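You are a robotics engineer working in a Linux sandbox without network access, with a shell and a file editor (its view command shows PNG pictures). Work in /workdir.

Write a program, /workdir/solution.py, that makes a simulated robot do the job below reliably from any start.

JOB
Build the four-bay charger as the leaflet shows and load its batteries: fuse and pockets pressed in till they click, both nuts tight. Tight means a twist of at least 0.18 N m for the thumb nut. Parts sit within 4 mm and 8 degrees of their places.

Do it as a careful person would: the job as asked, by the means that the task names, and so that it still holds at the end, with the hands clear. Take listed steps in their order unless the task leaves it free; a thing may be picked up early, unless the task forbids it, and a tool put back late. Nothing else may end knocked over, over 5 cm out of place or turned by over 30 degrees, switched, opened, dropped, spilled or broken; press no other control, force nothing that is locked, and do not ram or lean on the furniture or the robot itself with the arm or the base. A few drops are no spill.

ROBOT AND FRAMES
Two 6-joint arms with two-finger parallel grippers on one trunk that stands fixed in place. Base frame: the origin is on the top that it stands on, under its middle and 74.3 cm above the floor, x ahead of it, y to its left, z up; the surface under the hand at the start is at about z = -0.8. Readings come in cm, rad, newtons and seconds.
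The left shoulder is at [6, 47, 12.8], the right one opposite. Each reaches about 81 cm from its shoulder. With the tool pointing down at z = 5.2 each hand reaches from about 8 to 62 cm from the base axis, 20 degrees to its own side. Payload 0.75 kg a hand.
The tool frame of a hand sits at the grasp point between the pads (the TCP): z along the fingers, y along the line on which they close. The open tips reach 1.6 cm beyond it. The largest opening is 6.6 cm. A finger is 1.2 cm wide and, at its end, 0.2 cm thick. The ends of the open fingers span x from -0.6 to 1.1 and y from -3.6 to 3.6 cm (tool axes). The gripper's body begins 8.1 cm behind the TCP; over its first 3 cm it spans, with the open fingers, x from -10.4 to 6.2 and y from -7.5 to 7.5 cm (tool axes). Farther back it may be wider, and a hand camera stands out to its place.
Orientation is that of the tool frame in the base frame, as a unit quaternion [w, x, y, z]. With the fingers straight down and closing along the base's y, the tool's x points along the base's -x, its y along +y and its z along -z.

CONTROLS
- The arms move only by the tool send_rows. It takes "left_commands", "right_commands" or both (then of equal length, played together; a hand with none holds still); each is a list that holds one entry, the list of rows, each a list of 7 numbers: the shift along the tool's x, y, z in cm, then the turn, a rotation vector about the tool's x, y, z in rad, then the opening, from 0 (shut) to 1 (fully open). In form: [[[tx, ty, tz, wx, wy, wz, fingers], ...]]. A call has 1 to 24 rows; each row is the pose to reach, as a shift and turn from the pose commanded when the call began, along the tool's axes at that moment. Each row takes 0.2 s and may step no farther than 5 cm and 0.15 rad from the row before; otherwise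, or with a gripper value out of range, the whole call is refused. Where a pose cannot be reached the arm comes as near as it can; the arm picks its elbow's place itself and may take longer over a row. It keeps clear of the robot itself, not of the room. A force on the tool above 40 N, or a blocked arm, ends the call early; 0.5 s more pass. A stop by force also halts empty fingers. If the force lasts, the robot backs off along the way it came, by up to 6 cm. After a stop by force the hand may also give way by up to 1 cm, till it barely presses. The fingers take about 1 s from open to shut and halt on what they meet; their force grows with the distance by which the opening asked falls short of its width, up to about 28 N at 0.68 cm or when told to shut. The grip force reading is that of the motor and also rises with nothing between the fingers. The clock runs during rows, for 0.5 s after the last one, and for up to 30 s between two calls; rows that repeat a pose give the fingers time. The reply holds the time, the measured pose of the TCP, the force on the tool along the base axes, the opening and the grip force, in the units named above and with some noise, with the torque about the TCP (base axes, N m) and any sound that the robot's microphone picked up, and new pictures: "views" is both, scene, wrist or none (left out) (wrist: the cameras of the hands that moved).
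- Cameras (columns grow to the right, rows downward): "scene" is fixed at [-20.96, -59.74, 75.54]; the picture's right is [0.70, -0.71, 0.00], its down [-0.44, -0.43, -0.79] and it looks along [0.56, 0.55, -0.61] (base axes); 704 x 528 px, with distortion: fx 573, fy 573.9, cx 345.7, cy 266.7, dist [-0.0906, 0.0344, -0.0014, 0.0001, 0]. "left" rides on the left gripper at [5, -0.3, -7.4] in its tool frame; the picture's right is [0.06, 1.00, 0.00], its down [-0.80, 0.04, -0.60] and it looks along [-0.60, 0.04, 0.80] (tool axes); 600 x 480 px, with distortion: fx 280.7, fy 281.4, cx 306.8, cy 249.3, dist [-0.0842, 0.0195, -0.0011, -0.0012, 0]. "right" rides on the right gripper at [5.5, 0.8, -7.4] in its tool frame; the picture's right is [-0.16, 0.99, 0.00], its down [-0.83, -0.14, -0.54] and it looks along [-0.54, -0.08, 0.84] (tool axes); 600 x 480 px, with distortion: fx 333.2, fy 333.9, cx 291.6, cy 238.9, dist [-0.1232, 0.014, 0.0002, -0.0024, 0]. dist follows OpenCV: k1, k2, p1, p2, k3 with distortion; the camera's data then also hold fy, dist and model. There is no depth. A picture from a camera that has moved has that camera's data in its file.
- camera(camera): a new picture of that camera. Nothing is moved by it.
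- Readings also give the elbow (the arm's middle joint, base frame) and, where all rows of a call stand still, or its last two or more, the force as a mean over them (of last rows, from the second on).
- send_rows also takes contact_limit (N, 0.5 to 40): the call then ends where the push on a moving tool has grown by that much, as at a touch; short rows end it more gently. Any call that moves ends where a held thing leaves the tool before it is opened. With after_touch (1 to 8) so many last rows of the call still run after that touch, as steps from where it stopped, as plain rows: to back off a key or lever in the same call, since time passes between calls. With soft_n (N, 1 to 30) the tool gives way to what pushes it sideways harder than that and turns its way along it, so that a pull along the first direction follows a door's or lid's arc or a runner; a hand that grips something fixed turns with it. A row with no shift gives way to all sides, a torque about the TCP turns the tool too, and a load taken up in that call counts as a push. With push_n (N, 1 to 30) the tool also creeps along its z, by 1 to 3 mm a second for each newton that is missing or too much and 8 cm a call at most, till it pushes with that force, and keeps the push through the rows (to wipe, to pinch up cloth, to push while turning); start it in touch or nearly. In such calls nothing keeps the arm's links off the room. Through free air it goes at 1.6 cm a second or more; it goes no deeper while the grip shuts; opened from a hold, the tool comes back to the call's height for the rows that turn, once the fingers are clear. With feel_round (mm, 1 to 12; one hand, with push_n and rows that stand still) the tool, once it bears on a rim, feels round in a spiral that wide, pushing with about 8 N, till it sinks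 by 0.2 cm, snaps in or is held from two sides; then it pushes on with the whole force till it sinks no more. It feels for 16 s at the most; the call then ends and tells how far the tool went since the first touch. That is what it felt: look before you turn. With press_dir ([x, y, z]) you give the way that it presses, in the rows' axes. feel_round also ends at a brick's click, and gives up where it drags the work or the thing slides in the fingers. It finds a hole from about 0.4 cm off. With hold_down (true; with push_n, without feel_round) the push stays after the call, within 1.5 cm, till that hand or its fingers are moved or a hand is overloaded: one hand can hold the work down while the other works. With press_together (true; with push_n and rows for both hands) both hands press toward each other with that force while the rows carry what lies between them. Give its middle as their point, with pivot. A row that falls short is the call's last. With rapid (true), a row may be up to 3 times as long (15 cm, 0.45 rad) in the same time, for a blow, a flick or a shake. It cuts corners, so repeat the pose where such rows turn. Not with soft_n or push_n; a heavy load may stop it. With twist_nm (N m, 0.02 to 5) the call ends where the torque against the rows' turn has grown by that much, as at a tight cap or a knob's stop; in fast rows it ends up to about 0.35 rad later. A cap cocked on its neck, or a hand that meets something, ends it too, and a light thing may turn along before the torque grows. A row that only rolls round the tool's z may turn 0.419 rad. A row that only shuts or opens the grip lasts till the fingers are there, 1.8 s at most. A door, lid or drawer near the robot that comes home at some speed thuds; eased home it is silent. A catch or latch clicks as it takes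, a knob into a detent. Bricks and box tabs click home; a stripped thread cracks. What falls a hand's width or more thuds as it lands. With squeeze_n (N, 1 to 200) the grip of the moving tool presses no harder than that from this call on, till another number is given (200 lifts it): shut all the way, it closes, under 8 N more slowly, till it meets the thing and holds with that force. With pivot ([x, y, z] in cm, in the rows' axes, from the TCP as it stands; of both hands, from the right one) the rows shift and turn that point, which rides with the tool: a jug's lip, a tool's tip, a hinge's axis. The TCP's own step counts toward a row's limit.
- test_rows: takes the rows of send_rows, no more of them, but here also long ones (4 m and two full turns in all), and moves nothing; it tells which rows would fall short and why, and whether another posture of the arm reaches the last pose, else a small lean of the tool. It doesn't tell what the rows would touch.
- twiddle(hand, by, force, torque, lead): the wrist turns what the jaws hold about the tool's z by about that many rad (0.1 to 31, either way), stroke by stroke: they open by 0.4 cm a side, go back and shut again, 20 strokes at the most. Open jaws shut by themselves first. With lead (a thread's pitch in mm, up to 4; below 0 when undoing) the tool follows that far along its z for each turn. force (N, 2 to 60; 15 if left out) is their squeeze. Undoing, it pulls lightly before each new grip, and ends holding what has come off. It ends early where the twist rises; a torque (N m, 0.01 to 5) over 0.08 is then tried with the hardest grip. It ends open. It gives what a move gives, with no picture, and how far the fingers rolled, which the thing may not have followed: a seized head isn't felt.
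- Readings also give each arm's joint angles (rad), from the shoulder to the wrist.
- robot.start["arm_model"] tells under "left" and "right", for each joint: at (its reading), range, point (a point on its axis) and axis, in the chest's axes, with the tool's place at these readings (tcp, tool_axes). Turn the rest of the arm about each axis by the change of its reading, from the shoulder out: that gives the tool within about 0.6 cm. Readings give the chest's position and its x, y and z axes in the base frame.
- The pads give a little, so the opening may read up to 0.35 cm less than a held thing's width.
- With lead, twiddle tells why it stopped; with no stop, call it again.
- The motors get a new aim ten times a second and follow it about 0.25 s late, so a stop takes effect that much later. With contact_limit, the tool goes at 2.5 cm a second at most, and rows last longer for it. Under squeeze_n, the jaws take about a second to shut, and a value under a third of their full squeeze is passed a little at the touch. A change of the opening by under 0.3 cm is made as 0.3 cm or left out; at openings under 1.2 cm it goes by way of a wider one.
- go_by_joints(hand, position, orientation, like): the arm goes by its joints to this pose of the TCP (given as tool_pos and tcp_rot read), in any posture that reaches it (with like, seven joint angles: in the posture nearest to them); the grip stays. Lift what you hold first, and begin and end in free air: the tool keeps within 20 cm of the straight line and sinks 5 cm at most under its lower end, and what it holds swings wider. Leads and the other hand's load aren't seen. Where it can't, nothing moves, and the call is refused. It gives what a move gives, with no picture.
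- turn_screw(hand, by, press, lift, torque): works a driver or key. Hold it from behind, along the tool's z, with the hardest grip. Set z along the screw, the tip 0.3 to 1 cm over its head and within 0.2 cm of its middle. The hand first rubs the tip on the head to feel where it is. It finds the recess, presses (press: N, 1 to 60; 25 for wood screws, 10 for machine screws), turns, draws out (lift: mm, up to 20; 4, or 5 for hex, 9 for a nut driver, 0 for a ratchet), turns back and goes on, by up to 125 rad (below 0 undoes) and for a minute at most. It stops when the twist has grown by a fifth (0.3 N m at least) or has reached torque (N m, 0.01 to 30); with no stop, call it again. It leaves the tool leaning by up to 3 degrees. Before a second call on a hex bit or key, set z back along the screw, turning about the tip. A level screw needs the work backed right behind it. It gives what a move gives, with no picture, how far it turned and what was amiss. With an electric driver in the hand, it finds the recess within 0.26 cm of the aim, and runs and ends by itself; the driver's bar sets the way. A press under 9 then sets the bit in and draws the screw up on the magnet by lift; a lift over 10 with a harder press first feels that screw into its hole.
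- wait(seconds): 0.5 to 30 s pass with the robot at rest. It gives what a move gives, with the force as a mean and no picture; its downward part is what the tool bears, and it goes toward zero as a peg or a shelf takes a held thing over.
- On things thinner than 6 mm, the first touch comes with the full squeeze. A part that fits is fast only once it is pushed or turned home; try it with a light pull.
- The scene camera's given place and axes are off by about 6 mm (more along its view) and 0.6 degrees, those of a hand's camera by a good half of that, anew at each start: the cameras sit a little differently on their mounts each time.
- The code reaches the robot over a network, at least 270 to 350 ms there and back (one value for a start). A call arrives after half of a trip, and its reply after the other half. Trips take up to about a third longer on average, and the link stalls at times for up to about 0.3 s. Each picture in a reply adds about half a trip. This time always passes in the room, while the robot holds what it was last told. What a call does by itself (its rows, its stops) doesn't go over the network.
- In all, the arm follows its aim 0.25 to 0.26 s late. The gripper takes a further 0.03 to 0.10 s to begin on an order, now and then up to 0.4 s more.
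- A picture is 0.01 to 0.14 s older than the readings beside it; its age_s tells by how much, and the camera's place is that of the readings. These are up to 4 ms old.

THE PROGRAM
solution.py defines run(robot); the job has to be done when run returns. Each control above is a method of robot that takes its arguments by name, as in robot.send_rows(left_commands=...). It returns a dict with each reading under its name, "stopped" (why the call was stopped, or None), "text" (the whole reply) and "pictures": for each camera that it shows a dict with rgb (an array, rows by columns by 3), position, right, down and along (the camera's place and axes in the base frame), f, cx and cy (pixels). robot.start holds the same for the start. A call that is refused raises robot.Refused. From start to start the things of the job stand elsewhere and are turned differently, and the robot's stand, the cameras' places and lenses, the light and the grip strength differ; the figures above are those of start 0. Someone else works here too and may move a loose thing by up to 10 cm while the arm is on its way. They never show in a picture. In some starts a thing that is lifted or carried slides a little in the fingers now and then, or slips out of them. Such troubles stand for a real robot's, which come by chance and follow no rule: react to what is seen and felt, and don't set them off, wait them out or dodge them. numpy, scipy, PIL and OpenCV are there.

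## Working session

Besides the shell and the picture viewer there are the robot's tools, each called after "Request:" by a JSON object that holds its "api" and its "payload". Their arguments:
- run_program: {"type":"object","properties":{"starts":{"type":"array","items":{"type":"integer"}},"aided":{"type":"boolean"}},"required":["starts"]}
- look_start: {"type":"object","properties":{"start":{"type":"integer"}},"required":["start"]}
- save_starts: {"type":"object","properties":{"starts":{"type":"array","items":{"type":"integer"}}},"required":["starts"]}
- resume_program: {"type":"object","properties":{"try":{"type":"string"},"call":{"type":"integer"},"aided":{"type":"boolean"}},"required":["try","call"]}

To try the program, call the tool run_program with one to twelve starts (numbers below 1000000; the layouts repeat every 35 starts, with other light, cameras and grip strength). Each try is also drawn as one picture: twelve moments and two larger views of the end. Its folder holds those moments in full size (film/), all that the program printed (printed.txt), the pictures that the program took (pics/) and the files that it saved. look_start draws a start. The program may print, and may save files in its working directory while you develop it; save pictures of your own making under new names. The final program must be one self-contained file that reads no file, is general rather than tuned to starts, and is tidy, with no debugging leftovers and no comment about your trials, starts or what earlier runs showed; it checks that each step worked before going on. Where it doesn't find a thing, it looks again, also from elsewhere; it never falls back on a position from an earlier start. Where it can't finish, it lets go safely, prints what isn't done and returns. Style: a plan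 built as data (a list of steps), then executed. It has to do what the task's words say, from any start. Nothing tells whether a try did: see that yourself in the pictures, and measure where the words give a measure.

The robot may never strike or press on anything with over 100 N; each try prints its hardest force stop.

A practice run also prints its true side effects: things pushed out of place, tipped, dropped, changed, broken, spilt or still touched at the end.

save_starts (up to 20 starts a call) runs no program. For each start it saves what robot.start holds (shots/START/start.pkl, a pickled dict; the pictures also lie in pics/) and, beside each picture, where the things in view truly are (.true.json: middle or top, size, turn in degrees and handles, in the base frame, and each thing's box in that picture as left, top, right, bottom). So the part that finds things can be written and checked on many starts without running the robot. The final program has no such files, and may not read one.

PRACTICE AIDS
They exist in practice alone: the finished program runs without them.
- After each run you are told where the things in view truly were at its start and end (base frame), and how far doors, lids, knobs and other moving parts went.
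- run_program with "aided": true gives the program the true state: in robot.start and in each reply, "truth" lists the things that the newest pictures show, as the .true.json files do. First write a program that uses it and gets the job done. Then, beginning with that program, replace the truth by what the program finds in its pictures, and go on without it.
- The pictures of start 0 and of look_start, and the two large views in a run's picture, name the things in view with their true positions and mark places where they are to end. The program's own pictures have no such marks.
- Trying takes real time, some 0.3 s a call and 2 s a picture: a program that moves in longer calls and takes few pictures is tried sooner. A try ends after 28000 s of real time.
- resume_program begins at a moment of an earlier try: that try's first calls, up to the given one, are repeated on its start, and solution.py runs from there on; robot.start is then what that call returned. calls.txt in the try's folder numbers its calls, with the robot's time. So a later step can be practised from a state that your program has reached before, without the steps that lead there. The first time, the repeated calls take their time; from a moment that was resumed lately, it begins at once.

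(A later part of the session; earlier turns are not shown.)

```bash
cd /workdir && cat src/g_arm.py
```

```text
# --------------------------------------------------------------------------
# Moving an arm
# --------------------------------------------------------------------------

class Trouble(Exception):
    """Something did not go as planned."""


LEVERS = np.array([50, 50, 35, 22, 22, 12])


def stride(first, second):
    """About how far (cm) the hand goes between two sets of joint angles."""
    return norm((second - first) * LEVERS)


@dataclass(eq=False)
class View:
    """A hand camera's picture and how its arm stood."""
    picture: Picture
    arm: "Arm"
    angles: np.ndarray
    width: float
    load: float

    def __post_init__(self):
        self.picture.white = table_colour(self) if self.pose[2, 3] > 20 and not self.load else self.arm.white
        self.arm.white = 0.8 * self.arm.white + 0.2 * self.picture.white

    def window(self):
        return Window(self.arm, self.fingers)

    @property
    def pose(self):
        joints = self.arm.joints
        return joints.chain.tool(joints.true_for(self.angles, self.load)) @ self.arm.camera.local.value

    @property
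    def fingers(self):
        return self.arm.fingers_seen(self.width)


class Arm:
    GIVE = np.array([0.0, 2.8, 2.6, 9.0, 6.0, 0.0]) * 1e-3    # rad by which a motor yields to 1 N m
    LEAD = np.array([2.4, 3.0, 7.3, 2.5, 3.3, 3.0]) * 1e-3    # rad by which an aim must lead to beat friction
    DRAG = np.array([0.0, 1.6, 0.0, 0.0, 0.0, 0.0]) * 1e-3    # and how much more for each N m borne
    SHAKE = np.array([8, 0, 20, 12, 12, 12]) * 1e-3           # rad of a shake that frees all joints but the shoulder
    WOBBLE = spread(0.04, 0.08)                               # what the model of the arm leaves unexplained
    BERTH = 2.0                                               # cm kept from everything on the way

    def __init__(self, rig, side):
        start, belief = rig.robot.start, rig.belief
        self.rig, self.side = rig, side
        self.chain = Chain(start["arm_model"][side], np.array(start["chest position"]))
        self.joints = Joints(belief, self.chain)
        self.tool = Frame(belief, self.joints, np.eye(4), self.WOBBLE)
        self.held = None
        self.read(start)
        self.lens = Picture(start["pictures"][side])
        self.white = self.lens.white
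        self.mount = inverse(self.chain.tool(self.joints.read)) @ self.lens.read_pose
        self.camera = Frame(belief, self.tool, self.mount, spread((0.35, 0.35, 0.7), 0.4))
        self.opening, self.trim = self.width, np.zeros(6)
        self.guess_aim()

    # ---- readings

    def stand(self, angles, load):
        moved = stride(angles, self.joints.read)
        if moved > 0:
            kept = 0.8 * math.exp(-moved / 15)
            self.tool.local.value = nudge(kept * between(np.eye(4), self.tool.local.value))
            self.rig.belief.forget(self.tool.local, (1 - kept ** 2) * self.WOBBLE, kept)
        self.joints.set(angles, load)

    def read(self, reply):
        self.stand(np.array(reply[f"{self.side}_joint angles"])[Chain.MOVING] * self.chain.signs,
                   self.held.kind.mass if self.held else 0.0)
        self.width = reply[f"{self.side}_grip_width"]
        self.force = np.array(reply[f"{self.side}_ft_force"])

    def guess_aim(self):
        """After a call that stopped or steered by itself, the motors' aim is only known roughly."""
        self.aim, self.lead, self.aim_known = self.aim_for(self.joints.true), np.zeros(6), False

    def aim_for(self, true):
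        """The joint angles to ask for, so that the arm comes to rest at `true`."""
        return self.joints.reading_for(true) - self.GIVE * self.chain.torques(true, self.joints.load)

    @property
    def friction(self):
        return self.LEAD + self.DRAG * np.abs(self.joints.torques)

    def angles_for(self, tool):
        return self.chain.solve(tool @ inverse(self.tool.local.value))

    # ---- shape

    def fingers_seen(self, width):
        """The fingers, in the camera's frame."""
        return [Body(model, inverse(self.camera.local.value) @ pose(side * width / 2 * Y))
                for side, model in FINGERS.items()]

    def hand_balls(self, width):
        finger = FINGER_BALLS + (0, width / 2, 0, 0)
        return np.vstack([finger, finger * (1, -1, 1, 1), PALM_BALLS, [*carry(self.mount, -Z), 1.9]])

    def limb_balls(self, angles):
        """Balls along the upper arm (4), the forearm (7) and the wrist (2)."""
        elbow, wrist, _, _, tool = self.chain.links(angles)
        shoulder = np.broadcast_to(self.chain.shoulder, elbow.shape)
        middles = np.concatenate([np.linspace(shoulder, elbow, 7, axis=-2)[..., 3:, :],
                                  np.linspace(elbow, wrist, 9, axis=-2)[..., 1:, :],
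                                  (wrist + 4.5 * tool[..., :3, 2])[..., None, :]], -2)
        radii = np.array([5.0] * 4 + [3.0] * 3 + [3.8] * 6)[:, None]
        return np.concatenate([middles, np.broadcast_to(radii, (*middles.shape[:-1], 1))], -1)

    def load_balls(self):
        """Points on what the hand holds, in the tool's frame."""
        if not self.held:
            return np.zeros((0, 4))
        return np.pad(carry(self.held.frame.local.value, self.held.kind.shell * self.rig.belief.size), ((0, 0), (0, 1)))

    def balls(self):
        return np.vstack([placed_balls(self.tool.pose, self.hand_balls(self.width)), self.limb_balls(self.joints.true)])

    def gaps(self, angles, clutter, width=None, loaded=True):
        """For each set of joint angles, the arm's distance from the clutter and from itself."""
        hand = self.hand_balls(max(self.width, self.opening) if width is None else width)
        moved = placed_balls(self.chain.tool(angles), np.vstack([hand, self.load_balls()]) if loaded else hand)
        limbs = self.limb_balls(angles)
        own = ball_gaps(moved[..., 2 * len(FINGER_BALLS):len(hand), :], limbs[..., :10, :])
        return np.minimum(clutter.gaps(np.concatenate([moved, limbs], -2)).min(-1), own)

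    # ---- motion

    def call(self, control, **arguments):
        before, reply = self.width, self.rig.call(control, **arguments)
        if self.held and self.width < before - 0.3:
            self.guess_aim()
            raise Trouble("it slipped in the fingers")
        return reply

    def play(self, aims, **options):
        """Sends joint angles as rows; returns the last reply."""
        for first in range(0, len(aims), 24):
            some, origin = aims[first:first + 24], self.chain.tool(self.aim)
            fingers = float(np.clip(self.opening / FULL_OPENING, 0, 1))
            rows = [[*between(origin, tool).tolist(), fingers] for tool in self.chain.tool(np.array(some))]
            reply = self.call("send_rows", **{f"{self.side}_commands": [rows]}, **options)
            for aim in some:
                self.aim, self.lead = aim, np.clip(self.lead + aim - self.aim, -self.friction, self.friction)
            if reply["stopped"] or "push_n" in options:
                self.guess_aim()
                break
        return reply

    def rows_along(self, corners, pace):
        """Joint angles, one set for a row, from the present aim through the corners."""
        aims = [self.aim]
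        for corner in corners:
            tools = self.chain.tool(np.linspace(aims[-1], corner, 9))
            steps = 8 * np.array([between(first, second) for first, second in zip(tools, tools[1:])])
            count = int(max(norm(steps[:, :3]).max() / pace, norm(steps[:, 3:]).max() / 0.135)) + 1
            aims += list(np.linspace(aims[-1], corner, count + 1)[1:]) + [corner]
        return aims[1:-1]

    def renew_aim(self):
        """Tells the arm a whole pose again, so that its aim is known."""
        self.guess_aim()
        tool = self.chain.tool(self.aim)
        like = np.insert(self.aim * self.chain.signs, 2, 0.0)
        try:
            reply = self.call("go_by_joints", hand=self.side, position=tool[:3, 3].tolist(), like=like.tolist(),
                              orientation=np.roll(Rotation.from_matrix(tool[:3, :3]).as_quat(), 1).tolist())
            self.aim_known = not reply["stopped"]
        except self.rig.robot.Refused:
            pass

    def route(self, goal, clutter):
        """Corners of a clear way to the goal, from a roadmap whose edges are checked when needed."""
        ends, random = np.array([self.joints.true, goal]), self.rig.random
        allowed = self.gaps(ends, clutter) - 0.15

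        def clear(angles):
            needed = np.minimum(self.BERTH, (allowed + 0.08 * stride(angles[:, None], ends)).min(1))
            return self.gaps(angles, clutter) >= needed

        def passable(first, second):
            line = np.linspace(first, second, int(stride(first, second) / 1.5) + 3)
            return clear(line[1::4]).all() and clear(line).all()

        if passable(*ends):
            return [goal]
        for count, scatter in ((40, 1.0), (100, 6.0), (200, 14.0)):
            shares = np.clip(random.uniform(-0.4, 1.4, (count, 1)), 0, 1)
            tools = self.chain.tool(ends[0] + shares * (ends[1] - ends[0]))
            lifts = random.uniform(0.05, 1, (count, 1))
            tools[:, :3, 3] += lifts * (22 * Z + scatter * random.normal(size=(count, 3)))
            nodes = self.chain.solve(tools)
            nodes[::3, 3:] = (ends[0] + shares * (ends[1] - ends[0]))[::3, 3:]
            nodes[1::3, 3:5] += random.random((len(nodes[1::3]), 1)) * ((0, 1.3) - nodes[1::3, 3:5])
            nodes = np.clip(nodes, self.chain.low + 0.05, self.chain.high - 0.05)
            nodes = np.vstack([ends, nodes[clear(nodes)]])
            lengths, checked = stride(nodes[:, None], nodes) + 3, set()
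            for _ in range(150):
                before = dijkstra(lengths, indices=1, return_predecessors=True)[1]
                if before[0] < 0:
                    break
                way = [0]
                while way[-1] != 1:
                    way.append(before[way[-1]])
                for edge in zip(way, way[1:]):
                    if edge not in checked and not passable(*nodes[list(edge)]):
                        lengths[edge] = lengths[edge[::-1]] = 0
                        break
                    checked.add(edge)
                else:
                    return list(nodes[way[1:]])
        raise Trouble(f"the {self.side} arm finds no clear way")

    def travel(self, goal, clutter):
        """Goes round the clutter to the given joint angles."""
        self.trim = np.zeros(6)
        for corner in self.route(goal, clutter):
            if not self.aim_known and self.gaps(self.joints.true, clutter) > 1.5:
                self.renew_aim()
            rows = self.rows_along([self.aim_for(corner)], 2.5 if self.held else 3.5)
            eased = rows[:-1] + [0.3 * ([self.aim] + rows)[-2] + 0.7 * rows[-1], rows[-1]]
            reply = self.play(eased)
            if reply["stopped"] or stride(self.joints.true, corner) > 5:
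                self.guess_aim()
                raise Trouble(f"the {self.side} arm was held up on its way ({reply['stopped']})")

    def glide(self, tool, pace=1.0, **options):
        """Moves the tool straight to a pose, leading each joint by what its friction takes."""
        here = self.tool.pose
        step = between(here, tool)
        count = int(max(norm(step[:3]) / pace, norm(step[3:]) / 0.08)) + 1
        course = self.angles_for(np.array([here @ nudge(step * k / count) for k in range(count + 1)]))
        course = np.clip(np.unwrap(course, axis=0), self.chain.low - 0.02, self.chain.high + 0.02)
        lead, aims = self.lead, []
        for before, angles in zip(course, course[1:]):
            lead = np.where(np.abs(angles - course[0]) > 1e-3, np.sign(angles - before) * self.friction, lead)
            aims.append(self.aim_for(angles) + lead)
        return self.play(self.rows_along(aims[:1], 4.0) + aims[1:], **options)

    def rise(self, clutter):
        """Goes up, or back along the fingers, as far as that is clear and within reach."""
        here = self.tool.pose
        ways = [unit(Z - lean * here[:3, 2]) * far for far in (6, 3) for lean in ((0, 1) if self.held else (9, 1, 0))]
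        for way in ways if here[2, 3] < 20 else ():
            course = self.angles_for(np.array([shifted(here, way * share) for share in np.linspace(0, 1, 7)]))
            gaps = self.gaps(course, clutter, loaded=False)
            if self.chain.room(course).min() > 0 and gaps.min() > min(gaps[0] - 0.1, 0.5):
                self.glide(shifted(here, way), 0.7)
                return

    def shifts(self, angles, point):
        """How a point of the tool moves in the base frame with each joint: 3 x 6."""
        return self.chain.tool(angles)[:3, :3] @ (adjoint(pose(-point)) @ self.chain.jacobian(angles))[:3]

    def poised(self, tool, point, height):
        """The joint angles from which the shoulder alone lowers the point by `height` and the tool into its pose."""
        angles = self.angles_for(tool)
        angles[1] += height / self.shifts(angles, point)[2, 1]
        return angles

    def astray(self, goal, point):
        """By how much (cm) the point would pass beside its goal if the shoulder alone went on."""
        shifts, miss = self.shifts(goal, point), goal - self.joints.true
        way = shifts @ miss
        twist = (self.chain.axes(goal)[1].T @ miss)[2]
        return math.hypot(norm(way - shifts[:, 1] * way[2] / shifts[2, 1]), 2 * twist)

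    def settle(self, goal, point, tolerance):
        """Lets the joints swing out about the goal, where friction would hold them short of it."""
        for count in range(10):
            if self.astray(goal, point) < tolerance * (1 + 0.1 * count):
                break
            aim = self.aim_for(goal) + self.trim
            self.play([aim - share * self.SHAKE for share in (1, -0.8, 0.64, -0.5, 0.4, -0.3, 0.2, -0.1, 0)])
            self.trim += (goal - self.joints.true) * (self.SHAKE > 0) / (1.5 + 0.5 * count)

    def dip(self, point, depth):
        """Lowers the point by the shoulder alone, so that the other joints keep their places."""
        start = self.aim.copy()
        start[1] += self.friction[1] - self.lead[1]
        end = start.copy()
        end[1] -= depth / self.shifts(self.joints.true, point)[2, 1]
        return self.play(list(np.linspace(start, end, int(depth / 0.25) + 2)))

    def push(self, force, **options):
        """Creeps straight down till the tool presses with that force, then relaxes."""
        reply = self.play([self.aim] * 6, push_n=force, press_dir=(-self.tool.pose[2, :3]).tolist(), **options)
        self.renew_aim()
        return reply

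    def set_opening(self, opening, **options):
        self.opening = opening
        return self.play([self.aim] * 2, **options)

    def look(self):
        picture = Picture(self.call("camera", camera=self.side)["pictures"][self.side])
        return View(picture, self, self.joints.read, self.width, self.joints.load)


class Rig:
    """The robot's two arms and the filter that they share."""

    def __init__(self, robot):
        self.robot, self.belief, self.random = robot, Belief(), np.random.default_rng(0)
        self.arms, self.clicks = [Arm(self, side) for side in ("left", "right")], 0

    def call(self, control, **arguments):
        reply = getattr(self.robot, control)(**arguments)
        self.clicks += bool(re.search(r"heard:.*(click|snap)", reply.get("text", "")))
        for arm in self.arms:
            if f"{arm.side}_joint angles" in reply:
                arm.read(reply)
        return reply

    @property
    def free_arms(self):
        return [arm for arm in self.arms if not arm.held]

    def other(self, arm):
        return self.arms[arm is self.arms[0]]
```

```bash
cd /workdir && cat src/a_geometry.py src/b_models.py
```

```text
"""Builds the four-bay charger and loads its batteries.

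The hand cameras find the parts by fitting solid models to their pictures.  One
Kalman filter holds the parts' poses and the errors of both arms.  Each step of
PLAN fetches a part, sets it down for a new grip where it has to be turned over
or is out of reach, puts it into its seat and checks that it sits there.
"""
import functools
import itertools
import math
import re
from dataclasses import dataclass, field

import cv2
import numpy as np
from scipy import ndimage
from scipy.sparse.csgraph import dijkstra
from scipy.spatial import ConvexHull
from scipy.spatial.transform import Rotation

# --------------------------------------------------------------------------
# Poses (4 x 4 matrices; lengths in cm, angles in rad)
# --------------------------------------------------------------------------

DEG, QUARTER = math.pi / 180, math.pi / 2
X, Y, Z = np.eye(3)
FACES_DOWN = [0 * X, QUARTER * X, -QUARTER * X, QUARTER * Y, -QUARTER * Y, math.pi * X]    # a turn for each side of a box


def rot(vector):
    return cv2.Rodrigues(np.asarray(vector, float))[0]


def rotvec(matrix):
    axis = np.array([matrix[2, 1] - matrix[1, 2], matrix[0, 2] - matrix[2, 0],
                     matrix[1, 0] - matrix[0, 1]]) / 2
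    sine = math.sqrt(axis @ axis)
    cosine = (matrix[0, 0] + matrix[1, 1] + matrix[2, 2] - 1) / 2
    if sine > 1e-4:
        return axis * (math.atan2(sine, cosine) / sine)
    return axis if cosine > 0 else Rotation.from_matrix(matrix[:3, :3]).as_rotvec()


def pose(place=(0, 0, 0), turn=None):
    matrix = np.eye(4)
    matrix[:3, 3] = place
    if turn is not None:
        matrix[:3, :3] = turn
    return matrix


def turned(vector):
    return pose(turn=rot(vector))


def inverse(matrix):
    back = matrix[:3, :3].T
    return pose(-back @ matrix[:3, 3], back)


def nudge(twist):
    """The pose made of a shift and a rotation vector."""
    return pose(twist[:3], rot(twist[3:6]))


def between(first, second):
    """The shift and rotation vector that lead from one pose to another, in the first one's axes."""
    step = inverse(first) @ second
    return np.concatenate([step[:3, 3], rotvec(step)])


def shifted(matrix, shift):
    return pose(shift) @ matrix


def carry(matrix, points):
    return np.asarray(points) @ matrix[:3, :3].T + matrix[:3, 3]


def norm(vector):
    return np.sqrt(np.sum(np.square(vector), axis=-1))


def unit(vector):
    return vector / np.maximum(norm(vector), 1e-12)[..., None]


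def angle(first, second):
    return math.acos(np.clip(unit(first) @ unit(second), -1, 1))


# --------------------------------------------------------------------------
# Solid models
# --------------------------------------------------------------------------

class Solid:
    """A convex piece of one colour."""

    def __init__(self, corners, colour, outlined=True):
        self.corners = np.asarray(corners, float)
        self.colour = colour
        self.outlined = outlined

    def moved(self, matrix):
        return Solid(carry(matrix, self.corners), self.colour, self.outlined)

    def faces_and_edges(self):
        hull = ConvexHull(self.corners)
        same = np.abs(hull.equations[:, None] - hull.equations[None]).max(2) < 1e-6
        firsts, face = np.unique(same.argmax(1), return_inverse=True)
        edges = [(*np.delete(hull.simplices[i], k), face[i], face[j])
                 for i, around in enumerate(hull.neighbors)
                 for k, j in enumerate(around) if face[i] < face[j]]
        return hull.equations[firsts], np.array(edges)


class Model:
    """A set of solids, made ready for casting rays, outlining and measuring distances."""

    def __init__(self, solids):
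        self.solids = solids
        shapes = [solid.faces_and_edges() for solid in solids]
        self.planes = [planes for planes, _ in shapes]
        self.corners = np.concatenate([solid.corners for solid in solids])
        self.colours = np.array([solid.colour for solid in solids], float)
        self.low, self.high = self.corners.min(0), self.corners.max(0)
        self.middle = (self.low + self.high) / 2
        self.radius = norm(self.corners - self.middle).max()
        self.lows = np.array([solid.corners.min(0) for solid in solids])
        self.highs = np.array([solid.corners.max(0) for solid in solids])
        self.middles, self.radii = (self.lows + self.highs) / 2, norm(self.highs - self.lows) / 2
        ends, sides, first = [np.zeros((0, 2), int)], [np.zeros((0, 2, 4))], 0
        for solid, (planes, edges) in zip(solids, shapes):
            if solid.outlined:
                ends.append(edges[:, :2] + first)
                sides.append(planes[edges[:, 2:]])
            first += len(solid.corners)
        self.edge_ends, self.edge_sides = np.concatenate(ends), np.concatenate(sides)
        self.sharp = (self.edge_sides[:, 0, :3] * self.edge_sides[:, 1, :3]).sum(1) < 0.6
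        counts = np.array([len(planes) for planes in self.planes])
        self.batches = []
        for members in (np.flatnonzero(counts <= 8), np.flatnonzero(counts > 8)):
            if len(members):
                padded = [np.resize(self.planes[i], (counts[members].max(), 4)) for i in members]
                self.batches.append((members, np.array(padded)))

    def cast(self, eye, rays):
        """For unit rays from one point: which hit, how far off, on what colour and normal."""
        hits = []
        for members, planes in self.batches:
            toward = self.middles[members] - eye
            along = rays @ toward.T
            ray, solid = np.nonzero(along ** 2 > norm(toward) ** 2 - self.radii[members] ** 2)
            slope = np.einsum("nfk,nk->nf", planes[solid, :, :3], rays[ray]) + 1e-12
            crossing = -(planes[..., :3] @ eye + planes[..., 3])[solid] / slope
            entering = np.where(slope < 0, crossing, -np.inf)
            face, enters = entering.argmax(1), entering.max(1)
            hit = (enters < np.where(slope > 0, crossing, np.inf).min(1)) & (enters > 0)
            index = members[solid[hit]]
            hits.append((ray[hit], enters[hit] - 1e-6 * index, self.colours[index],
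                         planes[solid[hit], face[hit], :3]))
        ray, far, colour, normal = (np.concatenate(column) for column in zip(*hits))
        order = np.lexsort((far, ray))
        nearest = order[np.diff(ray[order], prepend=-1) > 0]
        return ray[nearest], far[nearest], colour[nearest], normal[nearest]


def block(xs, ys, zs, colour, outlined=True):
    return Solid(list(itertools.product(xs, ys, zs)), colour, outlined)


def box(x, y, length, width, zs, colour, outlined=True):
    return block((x - length / 2, x + length / 2), (y - width / 2, y + width / 2), zs, colour, outlined)


def cone(x, y, rings, colour, outlined=True, sides=20):
    """A round solid through rings given as (diameter, height)."""
    turns = np.arange(sides) * 2 * math.pi / sides
    return Solid([(x + d / 2 * math.cos(a), y + d / 2 * math.sin(a), z) for d, z in rings for a in turns],
                 colour, outlined)


def rod(x, y, diameter, zs, colour, outlined=True):
    return cone(x, y, [(diameter, z) for z in zs], colour, outlined)


def loft(rings, colour, rounding=0.0):
    """A solid through rectangles given as (length, width, height), with rounded corners."""
    turns = np.linspace(0, math.pi / 2, 3 if rounding else 1)
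    return Solid([(a * (length / 2 + rounding * (math.cos(t) - 1)), b * (width / 2 + rounding * (math.sin(t) - 1)), z)
                  for length, width, z in rings for a in (-1, 1) for b in (-1, 1) for t in turns], colour)


def frame(x, y, length, width, wall, zs, colour):
    """Four walls round an opening of the given length and width."""
    return [piece for side in (-1, 1) for piece in (
        box(x + side * (length + wall) / 2, y, wall, width + 2 * wall, zs, colour),
        box(x, y + side * (width + wall) / 2, length + 2 * wall, wall, zs, colour))]


def ring(x, y, bore, diameter, zs, colour, sides=16):
    step = 2 * math.pi / sides
    return [Solid([(x + d / 2 * math.cos(a), y + d / 2 * math.sin(a), z)
                   for d in (bore, diameter) for a in (k * step, (k + 1) * step) for z in zs], colour)
            for k in range(sides)]


TABLE, METAL, BLACK, SLATE, GREY = (165, 165, 165), (190, 190, 182), (52, 54, 52), (79, 86, 92), (88, 90, 96)
GREEN, IVORY, ORANGE, BLUE, STEEL = (55, 95, 55), (185, 180, 155), (218, 126, 50), (68, 96, 147), (222, 218, 210)
TEAL, YELLOW, WHITE, LABEL, DULL = (60, 150, 145), (188, 168, 75), (205, 200, 196), (175, 175, 165), (140, 138, 135)

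PLATE, RACK_FLOOR, COVER_TOP, POCKET_FOOT, POCKET_FLOOR = 0.9, 0.6, 5.3, 0.8, 1.0
CARD_SEATS = [(-6.0 + 3.2 * k, -3.5) for k in range(4)]
FUSE_SEAT, SUPPLY_SEAT, FAN_SEAT, CAPACITOR_SEAT = (6.8, -3.5), (-2.8, 3.7), (4.0, 3.7), (6.9, 4.0)
STUDS = [(-8.8, 0.0), (8.8, 0.0)]
POSTS = list(itertools.product((-9.6, 9.6), (-6.6, 6.6)))
BAYS = list(itertools.product((-4.1, 4.1), (4.7, -4.7)))
SLOTS = (-1.5, -0.5, 0.5, 1.5)
NUT_SCALLOPS = 16


def chassis_solids():
    solids = [box(0, 0, 21, 15, (0.5, PLATE), METAL), box(0, 0, 18, 12, (0, 0.5), METAL, False)]
    for seat in CARD_SEATS:
        solids += frame(*seat, 0.85, 4.74, 0.2, (PLATE, PLATE + 0.97), BLACK)
    solids += frame(*FUSE_SEAT, 0.42, 2.26, 0.35, (PLATE, PLATE + 1.17), BLACK)
    solids.append(box(*FUSE_SEAT, 0.5, 2.3, (PLATE, PLATE + 0.02), BLACK, False))
    solids += frame(*SUPPLY_SEAT, 8.56, 4.16, 0.2, (PLATE, PLATE + 0.76), BLACK)
    solids += frame(*FAN_SEAT, 1.35, 4.15, 0.2, (PLATE, PLATE + 0.96), BLACK)
    solids += ring(*CAPACITOR_SEAT, 2.18, 2.69, (PLATE, PLATE + 0.89), BLACK)
    for stud in STUDS:
        solids += [rod(*stud, 1.0, (PLATE, 5.9), METAL), rod(*stud, 0.48, (5.9, 7.4), METAL)]
    return solids + [box(*post, 1.0, 1.0, (PLATE, PLATE + 0.68), METAL) for post in POSTS]


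def chassis_bulk():
    """Boxes as (x, y, length, width, bottom, top)."""
    return ([(0, 0, 21, 15, 0, PLATE), (*FUSE_SEAT, 1.15, 3.0, 0, 2.1), (*SUPPLY_SEAT, 9.0, 4.6, 0, 1.7),
             (*FAN_SEAT, 1.8, 4.6, 0, 1.9), (*CAPACITOR_SEAT, 2.6, 2.6, 0, 1.8)]
            + [(*seat, 1.25, 5.15, 0, 1.9) for seat in CARD_SEATS] + [(*post, 1, 1, 0, 2.1) for post in POSTS]
            + [(*stud, side, side, 0, top) for stud in STUDS for side, top in ((0.9, 5.9), (0.5, 7.4))])


def cover_solids():
    top = (COVER_TOP - 0.03, COVER_TOP)
    solids = frame(0, 0, 20.4, 14.4, 0.3, (0, COVER_TOP), SLATE)
    solids += [block((-10.5, 10.5), ys, top, SLATE) for ys in ((-7.5, -5.63), (-3.77, 3.77), (5.63, 7.5))]
    solids += [block(xs, (-7.5, 7.5), top, SLATE) for xs in ((-10.5, -7.15), (-1.05, 1.05), (7.15, 10.5))]
    solids += [rod(*stud, 0.84, (COVER_TOP - 0.02, COVER_TOP + 0.005), BLACK) for stud in STUDS]
    return solids + [loft([(7.82, 1.23, COVER_TOP), (7.82, 1.23, 7.54), (7.5, 0.9, 7.7)], BLACK),
                     box(0, 0, 20.4, 14.4, (0, 0.01), SLATE, False)]


def card_solids():
    return [box(0, 0, 0.7, 4.6, (0, 1.15), IVORY), box(0, 0, 0.16, 4.6, (1.15, 4.0), GREEN),
            box(0, 0, 0.8, 2.2, (2.07, 3.8), BLACK)]


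def supply_solids():
    holes = [box(0.7 * i, 0.8 * j - 1.2, 0.34, 0.34, (3.3, 3.405), GREY) for i in range(-5, 6) for j in range(4)]
    return [box(0, 0, 8.4, 4.0, (0, 3.4), STEEL), box(0, 0, 4.0, 4.01, (1.1, 2.6), YELLOW)] + holes


def fan_solids():
    return [box(0, 0, 1.2, 4.0, (0, 4.0), BLACK)]


def capacitor_solids():
    return [rod(0, 0, 2.0, (0, 3.44), BLUE), rod(0, 0, 1.55, (3.0, 3.5), WHITE)]


def fuse_solids():
    return [box(0, 0, 0.26, 2.1, (0, 1.18), METAL), box(0, 0, 0.84, 2.9, (1.18, 3.38), ORANGE)]


def nut_solids(bore):
    return [rod(0, 0, 2.33, (0.35, 1.6), WHITE), rod(0, 0, 1.5, (0, 0.35), WHITE, False),
            rod(0, 0, 0.63, (-0.005, 1.605), bore)]


def pocket_solids():
    return ([loft([(5.62, 1.34, 0), (6.02, 1.74, 0.2), (6.02, 1.74, 0.82)], BLACK),
             box(0, 0, 6.74, 2.27, (0.82, POCKET_FLOOR), BLACK, False)]
            + frame(0, 0, 6.12, 1.65, 0.31, (0.82, 3.43), BLACK))


def pack_solids():
    return [loft([(5.9, 1.46, 0), (5.9, 1.46, 7.15), (5.4, 0.96, 7.4)], BLACK, 0.44),
            loft([(5.95, 1.5, 6.46), (5.95, 1.5, 6.95)], TEAL, 0.44),
            block((-2.06, 2.06), (-0.74, 0), (1.8, 6.2), LABEL)]


def rack_solids(length, width, pitch, slot, wall, height, slots=4):
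    return [box(0, 0, length, width, (0, RACK_FLOOR), GREY)] + [
        piece for k in range(slots)
        for piece in frame(pitch * (k - (slots - 1) / 2), 0, *slot, wall, (RACK_FLOOR, height), GREY)]


def pack_rack_solids(filled):
    return rack_solids(17.43, 7.69, 4.6, (1.72, 6.16), 0.35, 2.2) + [
        solid.moved(pose((4.6 * slot, 0, RACK_FLOOR), rot(QUARTER * Z))) for slot in filled for solid in pack_solids()[:2]]


class Kind:
    """A sort of thing: its looks, the boxes that bound it, and the turns that leave it the same."""

    def __init__(self, name, solids, bulk=None, twins=2, mass=0.02, look=None):
        self.name, self.model, self.mass = name, Model(solids), mass
        self.look = Model(look) if look else self.model    # as it is to be expected from afar
        extent = self.model.high - self.model.low
        x, y, length, width, bottom, top = np.array(bulk or [(0, 0, *extent[:2], 0, extent[2])], float).T
        self.middles = np.stack([x, y, (bottom + top) / 2], 1)
        self.halves = np.stack([length, width, top - bottom], 1) / 2
        self.round = twins > 4
        self.twins = [turned(Z * 2 * math.pi * k / twins) for k in range(twins)]
        steps = [np.linspace(-1, 1, int(min(side / 0.8, 7)) + 2) for side in extent]
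        grid = np.array(list(itertools.product(*steps)))
        self.shell = self.model.middle + grid[np.abs(grid).max(1) == 1] * extent / 2


CHASSIS = Kind("chassis", chassis_solids(), chassis_bulk(), twins=1)
COVER = Kind("cover", cover_solids(), [(0, 0, 21, 15, 0, COVER_TOP), (0, 0, 7.8, 1.2, 0, 7.7)], mass=0.2)
CARD = Kind("card", card_solids(), [(0, 0, 0.7, 4.6, 0, 1.2), (0, 0, 0.4, 4.6, 0, 4), (0, 0, 0.8, 2.2, 0, 3.8)])
SUPPLY = Kind("power supply", supply_solids(), mass=0.1)
FAN = Kind("fan", fan_solids())
CAPACITOR = Kind("capacitor", capacitor_solids(), twins=12)
FUSE = Kind("fuse", fuse_solids(), [(0, 0, 0.4, 2.2, 0, 1.2), (0, 0, 0.9, 2.9, 1.2, 3.4)])
NUT = Kind("nut", nut_solids(DULL), twins=12, look=nut_solids(BLACK))
POCKET = Kind("pocket", pocket_solids())
PACK = Kind("pack", pack_solids(), twins=1, mass=0.08)
CARD_RACK = Kind("card rack", rack_solids(13.6, 6.32, 3.6, (0.7, 4.6), 0.45, 1.6))
PACK_RACK = Kind("pack rack", pack_rack_solids(()), look=pack_rack_solids(SLOTS))
HOLDER = Kind("fuse holder", rack_solids(2.4, 3.9, 0, (0.5, 2.3), 0.4, 1.6, slots=1))

FULL_OPENING = 6.6
FINGER_TIP = 1.65
FINGER_OUTLINE = [(-0.21, 0, FINGER_TIP), (0.78, 0, FINGER_TIP), (-0.21, 0.16, FINGER_TIP), (0.78, 0.16, FINGER_TIP),
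                  (3.0, 0.6, -5), (-2.6, 0.67, -5), (2.2, 3.1, -5), (-2.6, 3.1, -5), (-2.6, 0.8, -8), (-2.6, 3, -8)]
FINGERS = {side: Model([Solid(np.array(FINGER_OUTLINE) * (1, side, 1), BLACK, False)]) for side in (-1, 1)}


def finger_balls():
    """Balls (x, y, z, radius) that fill the finger on the tool's +y side when the grip is shut."""
    balls = []
    for back in (0.1, 0.5, 1.0, 1.7, 2.6, 3.7, 5.1, 6.7, 8.4):
        radius = min(0.08 + 0.175 * back, 1.25)
        first, last = max(-0.21 - 0.36 * back, -2.4), min(0.78 + 0.29 * back, 2.9)
        balls += [(x, 0.1 * back + radius, FINGER_TIP - back, radius)
                  for x in np.linspace(first + 0.7 * radius, last - 0.7 * radius, 3)]
    return np.array(balls)


FINGER_BALLS = finger_balls()
PALM_BALLS = np.array([(0, y, -8.7, 2.2) for y in (-5.7, -2.9, 0, 2.9, 5.7)]
                      + [(-1.5, 0, -11.2, 3.3), (-5.5, 0, -11.5, 2.6), (-8.2, -1, -11.9, 2.8), (-8.2, 1, -11.9, 2.8),
                         (3.3, 0, -9.0, 1.8)])
# The robot's own feet as boxes (x, y, length, width, bottom, top): about a shoulder, and about the trunk.
ARM_FOOT = [(-5.0, 0, 31, 21, -1, 1.0), (0, 0, 14, 14, 0, 9), (0, 0, 10, 10, 0, 15), (-12, 0, 14, 11, 0, 6)]
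TRUNK = [(0, 0, 10, 7, -1, 4), (0, 0, 7, 10, -1, 4), (-1, 0, 8, 7, 0, 13), (-8, 0, 14, 6, 0, 30), (-20, 0, 26, 14, 0, 90)]
```

```bash
cd /workdir && cat src/j_world.py src/k_grips.py src/l_survey.py
```

```text
# --------------------------------------------------------------------------
# The things on the bench
# --------------------------------------------------------------------------

class Thing:
    def __init__(self, kind, belief):
        self.kind, self.belief = kind, belief
        self.found = self.fast = self.fitted = False
        self.frame = Frame(belief, belief.table, np.eye(4), np.zeros((6, 6)))

    @property
    def pose(self):
        return self.frame.pose

    @property
    def body(self):
        return Body(self.kind.model, self.pose, self.belief.size)

    @property
    def boxes(self):
        return boxes_at(self.pose, self.kind.middles * self.belief.size, self.kind.halves * self.belief.size)


class World:
    KIT = {CHASSIS: 1, COVER: 1, PACK: 4, PACK_RACK: 1, CARD: 4, CARD_RACK: 1, SUPPLY: 1, POCKET: 4, FAN: 1,
           CAPACITOR: 1, FUSE: 1, NUT: 2, HOLDER: 1}

    def __init__(self, rig):
        self.rig, self.belief = rig, rig.belief
        self.things = [Thing(kind, self.belief) for kind, count in self.KIT.items() for _ in range(count)]
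        self.chassis, self.cover = self.things[:2]
        self.terrain = None
        self.feet = np.vstack([upright_boxes(np.eye(4), TRUNK)]
                              + [upright_boxes(pose(arm.chain.shoulder * (1, 1, 0)), ARM_FOOT) for arm in rig.arms])

    @property
    def floor(self):
        return self.belief.table.pose[2, 3]

    def bodies(self, *but):
        return [thing.body for thing in self.things if thing.found and thing not in but]

    def clutter(self, arm=None, but=None):
        """What is in the way; with an arm given, the other arm too.  Before the bench is mapped, all that is low."""
        boxes = [self.feet] + ([ball_boxes(self.rig.other(arm).balls())] if arm else [])
        if not self.terrain:
            return Clutter(boxes + [upright_boxes(np.eye(4), UNMAPPED)], 10.0)
        boxes += [thing.boxes for thing in self.things if thing.found and thing is not but]
        return Clutter(boxes, self.floor, self.terrain)

    def map_terrain(self, views):
        """Maps what is neither a known thing nor the robot.  What reaches to the back is a leaning leaflet."""
        cells = Terrain.CELLS
        heights = carve(views, self.bodies(), cells, self.floor) - 1.5
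        solid = ndimage.median_filter(heights, 3) > 3
        behind = np.cumsum(np.cumprod(solid[::-1], 0)[::-1], 0) * (np.abs(cells[..., 1]) < 58)
        heights = np.where(behind > 0, np.minimum(heights, behind / math.tan(LEAFLET_LEAN)), heights)
        ground = np.concatenate([cells, np.full_like(cells, (self.floor + 0.5, 0))], -1)
        known = Clutter([thing.boxes for thing in self.things if thing.found]).gaps(ground)
        heights[(known < np.where(behind > 0, 1.0, 1.8)) | (heights < 1)] = 0
        heights[(Clutter([self.feet]).gaps(ground) < 2.5) | ((cells[..., 0] < 18) & (heights > 12))] = 0
        heights[-1] = 40
        self.terrain = Terrain(heights, self.floor)

    def sight(self, view, thing, least=0.42, fewest=25):
        """Fits a thing to a view; the filter learns from the fit if it is good.  Returns the fit or None."""
        belief, arm = self.belief, view.arm
        relative, jacobian = belief.relation(arm.camera, thing.frame)
        jacobian = np.vstack([jacobian, np.eye(1, Belief.ROOM)])
        guess, radius = Body(thing.kind.model, relative, belief.size), thing.kind.model.radius
        others = view.fingers + nearby(guess, [body.seen_from(arm.camera.pose) for body in self.bodies(thing)])
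        slack = np.diag([0.012] * 3 + [0.012 / radius] * 3 + [0.025 / radius]) ** 2
        result = fit(view.picture, guess, 2 * jacobian @ belief.covariance @ jacobian.T + slack, others, rivals=4)
        if result.match < least or result.points < fewest:
            return None
        belief.learn(jacobian, *result.told(guess, slack))
        return result

    def calibrate(self, views):
        """Learns the errors of the arms from those of the views that show the chassis."""
        stands = [(arm.joints.read, arm.joints.load) for arm in self.rig.arms]
        corners = self.chassis.body.points(CHASSIS.middles)
        shares = [np.mean(view.window.margins(carry(inverse(view.pose), corners)) > 0) for view in views]
        waiting, used = [views[k] for k in np.argsort(shares)[::-1] if shares[k] > 0.4], []
        for view in waiting * 2:
            view.arm.stand(view.angles, view.load)
            if view not in used and self.sight(view, self.chassis, 0.58, 150):
                used.append(view)
        for arm, stand in zip(self.rig.arms, stands):
            arm.stand(*stand)
        return used

    def spot_chassis(self, views):
        """Finds the chassis before the arms are calibrated, in one view at a time."""
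        middle = np.array([[28.0, y, 0.0] for y in (-10, 0, 10, 20)])
        for view in sorted(views, key=lambda one: -one.window.margins(carry(inverse(one.pose), middle)).sum()):
            for likeness, where in USUAL_RESTS[CHASSIS].candidates([view], BENCH, self.floor, self.belief.size, 1):
                guess = Body(CHASSIS.model, where, self.belief.size).seen_from(view.pose)
                if likeness > 0.45 and fit(view.picture, guess, np.pad(spread(1.2, 3), (0, 1)), view.fingers).match > 0.6:
                    self.chassis.frame.put(self.belief.table, where, spread((2, 2, 0), (0, 0, 4)))
                    self.chassis.found = self.chassis.fitted = True
                    return
        raise Trouble("the chassis is not to be seen")

    def lose(self, thing):
        """The thing is not where it was thought to be; that place is kept as a hint."""
        thing.frame.attach(self.belief.table)
        thing.found = False

    def study(self, thing, views, guesses):
        """Finds out how a thing sits, which may be raised or tilted."""
        witnessed = witnesses(thing.body, views, self.bodies(thing), 5)
        best = max((examine(thing.kind, where, self.belief.size, witnessed[::order], level)
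                    for where in guesses for order, level in ((1, True), (1, False), (-1, False))),
                   key=lambda find: find.score)
        thing.frame.put(thing.frame.parent, best.pose, spread(0.1, 1.5))
        if best.score < DOUBTFUL:
            self.lose(thing)

    def follow_work(self, views, corners):
        """Finds the chassis, or the cover on it, after it has been moved; what is fitted goes along."""
        top, size = self.cover if self.cover.fitted else self.chassis, self.belief.size
        loose = [thing.body for thing in self.things if thing.found and not thing.fitted]
        for _, where in USUAL_RESTS[top.kind].candidates(views, corners, top.pose[2, 3], size, 3):
            find = examine(top.kind, where, size, witnesses(Body(top.kind.model, where, size), views, loose, 5))
            if find.score > DOUBTFUL:
                where = min(find.pose @ top.kind.twins, key=lambda twin: norm(between(top.pose, twin)[3:]))
                self.chassis.frame.put(self.belief.table, where @ inverse(top.pose) @ self.chassis.pose, RESTING)
                return

    def missing(self, kind):
        return [thing for thing in self.things if thing.kind is kind and not thing.found]

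    def taken(self, kind, where):
        """Whether a thing at that pose would stand in something else."""
        boxes = [self.feet] + [thing.boxes for thing in self.things if thing.found and thing.kind not in RACKS.get(kind, ())]
        core = carry(where, (0.6 * kind.shell + 0.4 * kind.model.middle) * self.belief.size)
        return Clutter(boxes).gaps(np.pad(core, ((0, 0), (0, 1)))).min() < 0

    def guesses(self, rest, views, corners):
        """Poses worth trying for a thing: the places in its rack, then what looks like it from above."""
        size = self.belief.size
        if rest.kind in RACKS and rest is USUAL_RESTS[rest.kind]:
            kind, pitch = RACKS[rest.kind]
            for rack in self.present(kind):
                for slot in (*SLOTS, -1, 0, 1):
                    yield rack.pose @ pose(np.array([slot * pitch, 0, RACK_FLOOR]) * size, rot(Z * QUARTER * (kind is PACK_RACK)))
        for _, where in rest.candidates(views, corners, self.floor, size, 200):
            yield where

    def present(self, kind):
        return [thing for thing in self.things if thing.kind is kind and thing.found]

    def search(self, rests, views, corners, most=10):
        """Looks in the views for the missing things that may lie in those ways."""
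        size, finds = self.belief.size, []
        for rest in rests:
            kind, wanted, tried = rest.kind, len(self.missing(rest.kind)), []
            for where in self.guesses(rest, views, corners) if wanted else ():
                if sum(find.score > SURE for find in tried) >= wanted or len(tried) >= wanted + most:
                    break
                spot = carry(where, kind.model.middle * size)
                if self.taken(kind, where) or any(norm(spot - carry(find.pose, kind.model.middle * size)) < 1.5
                                                  for find in tried if find.score > SURE):
                    continue
                witnessed = witnesses(Body(kind.model, where, size), views, self.bodies(), 5)
                find = examine(kind, where, size, witnessed)
                if find.score > DOUBTFUL / 2 and rest.yaws[-1] > math.pi:
                    other = examine(kind, half_turned(kind, find.pose, size), size, witnessed)
                    find = max(find, other, key=lambda one: one.score)
                tried.append(find)
            finds += tried
        for find in sorted(finds, key=lambda one: -one.score):
            if find.score > DOUBTFUL and not self.taken(find.kind, find.pose):
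                for thing in self.missing(find.kind)[:1]:
                    thing.frame.put(self.belief.table, find.pose, RESTING)
                    thing.found = True
        return finds


LEAFLET_LEAN = 30 * DEG
UNMAPPED = [(80, 0, 60, 300, 0, 34), (90, 0, 50, 300, 0, 200), (35, -90, 70, 56, 0, 24)]
RESTING = spread((0.25, 0.25, 0.1), (0.5, 0.5, 3))    # how well a thing that has just been found is known
SURE, DOUBTFUL = 0.47, 0.35
RACKS = {CARD: (CARD_RACK, 3.6), PACK: (PACK_RACK, 4.6)}

# --------------------------------------------------------------------------
# Choosing grips, and places to set a thing down for a new grip
# --------------------------------------------------------------------------

PINCH = np.array([0.28, 0.0, 1.35])    # the point between the fingertips, in the tool's frame
BACK_OFF = 5.0                         # cm along the fingers from where a thing is looked at to its grip
STEEPEST = 72 * DEG                    # how far the fingers may lean from the vertical

# Where the fingertips may pinch: point, closing axis, width, and how unwelcome that grip is.
PINCH_SITES = {
    CARD: [((0, 0, 2.8), X, 0.8, 0), ((0, 0, 3.3), X, 0.8, 0.4), ((0, 0, 0.6), Y, 4.6, 3)],
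    SUPPLY: [((x, 0, 2.1), Y, 4.0, abs(x) / 2) for x in (-1.5, 0, 1.5)] + [((0, 0, 1.7), Z, 3.4, 1)],
    FAN: [((0, 0, 2.8), Y, 4.0, 0), ((0, 0, 3.1), X, 1.2, 0.5), ((0, 0, 2.0), Z, 4.0, 1)],
    CAPACITOR: [((0, 0, 2.5), rot(Z * k * math.pi / 6) @ X, 2.0, 0) for k in range(6)],
    FUSE: [((0, y, 2.4), X, 0.84, abs(y)) for y in (-0.6, 0, 0.6)]
    + [((x, y, 1.69), Z, 3.38, 0) for x in (-0.3, 0.3) for y in (-0.5, 0.5)]
    + [((x, 0, 2.4), Y, 2.9, 0) for x in (-0.3, 0.3)],
    COVER: [((0, 0, 6.2), Y, 1.23, 0)],
    NUT: [((0, 0, 0.8), rot(Z * k * math.pi / 6) @ X, 2.33, 0) for k in range(6)],
    POCKET: [((x, 0, 2.2), Y, 2.27, abs(x) / 2) for x in (-1.6, -0.8, 0, 0.8, 1.6)]
    + [((x, 0, 1.715), Z, 3.43, abs(x) / 8) for x in (-2.0, -1.0, 0, 1.0, 2.0)],
    PACK: [((0, 0, 5.7), Y, 1.46, 0), ((0, 0, 5.0), X, 5.9, 4)],
}


@dataclass
class Move:
    """One carry: the arm, the tool's pose in the thing's frame, the width held, and where the thing goes."""
    arm: Arm
    grip: np.ndarray
    width: float
    target: np.ndarray
    cost: float
    final: bool


class Grips:
    """All the grips on a kind of thing."""

    def __init__(self, kind, size, arm):
        own, found = Clutter([boxes_at(np.eye(4), kind.middles * size, kind.halves * size)]), []
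        for point, axis, width, cost in PINCH_SITES[kind]:
            start = X if abs(axis[2]) > 0.9 else -Z
            for closing, pitch in itertools.product((axis, -axis), np.arange(0, 360, 7.5) * DEG):
                along = rot(axis * pitch) @ start
                grip = pose(np.array(point) * size, np.stack([np.cross(closing, along), closing, along], 1))
                found.append((grip @ pose(-PINCH * (kind is not NUT, 1, 1)), width * size, cost))
        clear = [own.gaps(placed_balls(grip, arm.hand_balls(width + 0.8))).min() > 0.1 for grip, width, _ in found]
        self.poses, self.widths, self.costs = (np.array(column)[clear] for column in zip(*found))

    def add(self, grip, width):
        self.poses = np.concatenate([self.poses, [grip]])
        self.widths, self.costs = np.append(self.widths, width), np.append(self.costs, np.inf)


def stances(kind):
    """The poses, for size 1, in which a thing stands on a floor, each with the slope at which it would tip."""
    found = []
    for turn in FACES_DOWN[:1] if kind is COVER else FACES_DOWN:
        corners = (kind.model.corners - kind.model.middle) @ rot(turn).T
        height = -corners[:, 2].min()
        sole = corners[corners[:, 2] < 0.05 - height, :2]
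        found.append((pose(height * Z, rot(turn)) @ pose(-kind.model.middle),
                      min(sole.max(0).min(), -sole.min(0).max()) / height))
    return found


class Planner:
    """Finds the next carry that brings a thing toward its seat."""

    HOPELESS = 20

    def __init__(self, world, thing, shunned=()):
        self.world, self.thing, self.arms = world, thing, world.rig.arms
        self.grips = Grips(thing.kind, world.belief.size, self.arms[0])
        self.clutter = world.clutter(but=thing)
        holders = np.array([arm.held is thing for arm in self.arms])
        if holders.any():
            self.grips.add(inverse(thing.frame.local.value), self.arms[holders.argmax()].width)
            self.taking = np.where(holders[:, None] & np.isinf(self.grips.costs), 0.0, np.inf)
        else:
            self.taking = self.costs(thing.pose[None], 3.0)[:, 0] + self.grips.costs
        for move in shunned:
            self.taking[self.arms.index(move.arm)] += 1.5 * (np.abs(self.grips.poses - move.grip).max((1, 2)) < 0.3)

    def costs(self, places, lift, wanted=None, steepest=STEEPEST):
        """How awkward each grip is for each arm (arm x place x grip); infinite where it cannot be done."""
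        tools = places[:, None] @ self.grips.poses
        tilts = np.arccos(np.clip(-tools[..., 2, 2], -1, 1))
        costs = np.full((2, *tilts.shape), np.inf)
        for number, arm in enumerate(self.arms):
            place, grip = np.nonzero((tilts < steepest) & (True if wanted is None else np.isfinite(wanted[number])))
            at = tools[place, grip]
            angles = arm.chain.solve(np.array([at, at @ pose(-BACK_OFF * Z), shifted(at, lift * Z)]))
            room = arm.chain.room(angles - arm.joints.offset.value).min(0)
            swing = np.abs(angles - angles[0]).max((0, 2))
            for width in np.unique(self.grips.widths):
                some = np.flatnonzero((room > 0.08) & (swing < 0.6) & (np.abs(angles[0, :, 3]) < 2.0)
                                      & (self.grips.widths[grip] == width))
                hand = arm.hand_balls(min(width + 0.9, FULL_OPENING))
                balls = np.concatenate([placed_balls(at[some], hand), arm.limb_balls(angles[0, some])], 1)
                spare = ((self.clutter.gaps(balls) + 0.05) / (0.12 + 0.25 * balls[..., 3])).min(1)
                some, spare = some[spare > 1], spare[spare > 1]
                clear = (arm.gaps(angles[1:, some], self.clutter, width + 0.9, loaded=False) > 0.3).all(0)
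                some, spare = some[clear], spare[clear]
                costs[number, place[some], grip[some]] = (
                    (tilts[place[some], grip[some]] / (45 * DEG)) ** 2 + 1.5 / np.minimum(spare, 2.4)
                    + 0.1 / np.minimum(room[some], 0.4) + swing[some] + 0.2 * angles[0, some, 3] ** 2
                    + (norm(at[some, :3, 3] - arm.chain.shoulder) / 70) ** 4)
        return costs

    def move(self, totals, places, final=False):
        arm, place, grip = np.unravel_index(np.argmin(totals), totals.shape)
        return Move(self.arms[arm], self.grips.poses[grip], self.grips.widths[grip], places[place],
                    totals[arm, place, grip], final)

    def stopovers(self, count):
        """Random poses in which the thing stands on a free part of the bench, and how unwelcome they are."""
        kind, size, random = self.thing.kind, self.world.belief.size, self.world.rig.random
        steady = [(pose(where[:3, 3] * size, where[:3, :3]), slope) for where, slope in stances(kind) if slope > 0.16]
        chosen = random.integers(len(steady), size=8 * count)
        floors = np.tile(pose(self.world.floor * Z), (len(chosen), 1, 1))
        floors[:, :2, 3] = random.uniform((8, -36), (52, 50), (len(chosen), 2))
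        floors[:, :3, :3] = spins(2, random.uniform(0, 2 * math.pi, len(chosen)))
        places, slopes = floors @ np.array([steady[k][0] for k in chosen]), np.array([steady[k][1] for k in chosen])
        beside = Clutter([self.clutter.boxes], terrain=self.clutter.terrain)
        free = beside.gaps(placed_balls(places, np.pad(kind.shell * size, ((0, 0), (0, 1))))).min(1) > 2.5
        return places[free][:count], 0.3 / slopes[free][:count]

    def detour(self, onward):
        """The best carry to a stopover; one from which no grip leads on is worth more the nearer it is to the middle."""
        places, wobbles = self.stopovers(900)
        setting = self.taking[:, None] + self.costs(places, 3.0, self.taking) + wobbles[:, None]
        remaining = self.HOPELESS + norm(places[:, :2, 3] - (25, 0)) / 5
        useful = np.isfinite(setting).any((0, 2))
        leading_on = (onward[:, None] + self.costs(places[useful], 3.0, onward)).min((0, 2))
        remaining[useful] = np.minimum(remaining[useful], leading_on)
        return self.move(setting + remaining[:, None], places)

    def plan(self, seat, lift, steepest):
        """The first carry of the best way to the seat; failing that, a carry to a more open place."""
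        seats = seat @ np.array(self.thing.kind.twins)
        seating = 1.5 * self.costs(seats, lift, steepest=steepest)
        best = self.move(self.taking[:, None] + seating, seats, final=True)
        for enough in (9, 14, 16, self.HOPELESS, self.HOPELESS):
            if best.cost > enough and np.isfinite(seating).any() and np.isfinite(self.taking).any():
                best = min(best, self.detour(seating.min(1) + self.grips.costs), key=lambda move: move.cost)
        if not np.isfinite(best.cost):
            raise Trouble(f"no grip brings the {self.thing.kind.name} to its seat")
        return best


# --------------------------------------------------------------------------
# Looking round the bench
# --------------------------------------------------------------------------

class Lookout:
    """Moves the hand cameras about to find things."""

    def __init__(self, world):
        self.world, self.rig = world, world.rig

    def park(self, arm):
        home = np.array([-0.1 * np.sign(arm.chain.shoulder[1]), -0.5, 1.8, 0, 1.5, 0])
        if stride(arm.joints.true, home) > 6:
            arm.travel(home, self.world.clutter(arm, arm.held))

    def go(self, arm, angles):
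        self.park(self.rig.other(arm))
        arm.travel(angles, self.world.clutter(arm, arm.held))

    def tour(self, arm, points, distances, count):
        """Views of the points from several sides."""
        self.park(self.rig.other(arm))
        arm.opening, views = FULL_OPENING, []
        window = Window(arm, arm.fingers_seen(FULL_OPENING))
        for angles in covering_views(arm, window, points, distances, self.world.clutter(arm), count):
            try:
                self.go(arm, angles)
                views.append(arm.look())
            except Trouble as trouble:
                print(f"One view is left out: {trouble}.")
        return views

    def sweep(self, count):
        """Views of the whole bench."""
        views = []
        for arm in self.rig.free_arms:
            side = np.sign(arm.chain.shoulder[1])
            points = [(x, y * side, 2.0) for x in range(-2, 66, 4) for y in range(-6, 62, 4) if x > 15 or y < 37]
            views += self.tour(arm, np.array(points), (25, 40), count)
        return views

    def nearest_arm(self, spot):
        return min(self.rig.free_arms, key=lambda arm: norm(arm.chain.shoulder - spot) + 0.3 * norm(arm.tool.pose[:3, 3] - spot))

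    def look_about(self, spot):
        """Views of the bench round a spot, and the corners of that area."""
        corners = np.clip(spot[:2] + [[-16], [16]], *BENCH)
        points = [(x, y, 2.0) for x, y in itertools.product(*np.linspace(corners[0] + 4, corners[1] - 4, 7).T)]
        return self.tour(self.nearest_arm(spot), np.array(points), (22, 32), 7), corners

    def study(self, thing, guesses):
        points = thing.body.points(thing.kind.shell)
        distances = np.array([13, 20]) + thing.body.radius
        self.world.study(thing, self.tour(self.nearest_arm(thing.body.middle), points, distances, 4), guesses)

    def find_work(self):
        self.world.follow_work(*self.look_about(self.world.chassis.body.middle))

    def find(self, kind, hint=None):
        """Looks for a missing thing: about the hint, if there is one, then all over the bench."""
        missing = self.world.missing(kind)
        for spot in [None] if hint is None else [hint, None]:
            views, corners = (self.sweep(12), BENCH) if spot is None else self.look_about(spot)
            self.world.search([USUAL_RESTS[kind], *other_rests(kind)], views, corners)
            if any(thing.found for thing in missing):
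                return

    def survey(self):
        """Calibrates the arms on the chassis, finds the parts and maps what else stands about."""
        world, belief = self.world, self.rig.belief
        views = self.sweep(14)
        world.spot_chassis(views)
        for arm in self.rig.arms[::-1]:
            views += self.tour(arm, world.chassis.body.points(CHASSIS.middles), (22, 40), 5)
        unknown = belief.covariance.copy()
        world.calibrate(views)
        belief.covariance = 0.3 * unknown
        world.calibrate(views)
        for kinds in ([COVER, CARD_RACK, PACK_RACK], [PACK, CARD], [HOLDER, SUPPLY, FAN, CAPACITOR, FUSE, POCKET, NUT]):
            world.search([USUAL_RESTS[kind] for kind in kinds], views, BENCH)
        world.map_terrain(views)
```

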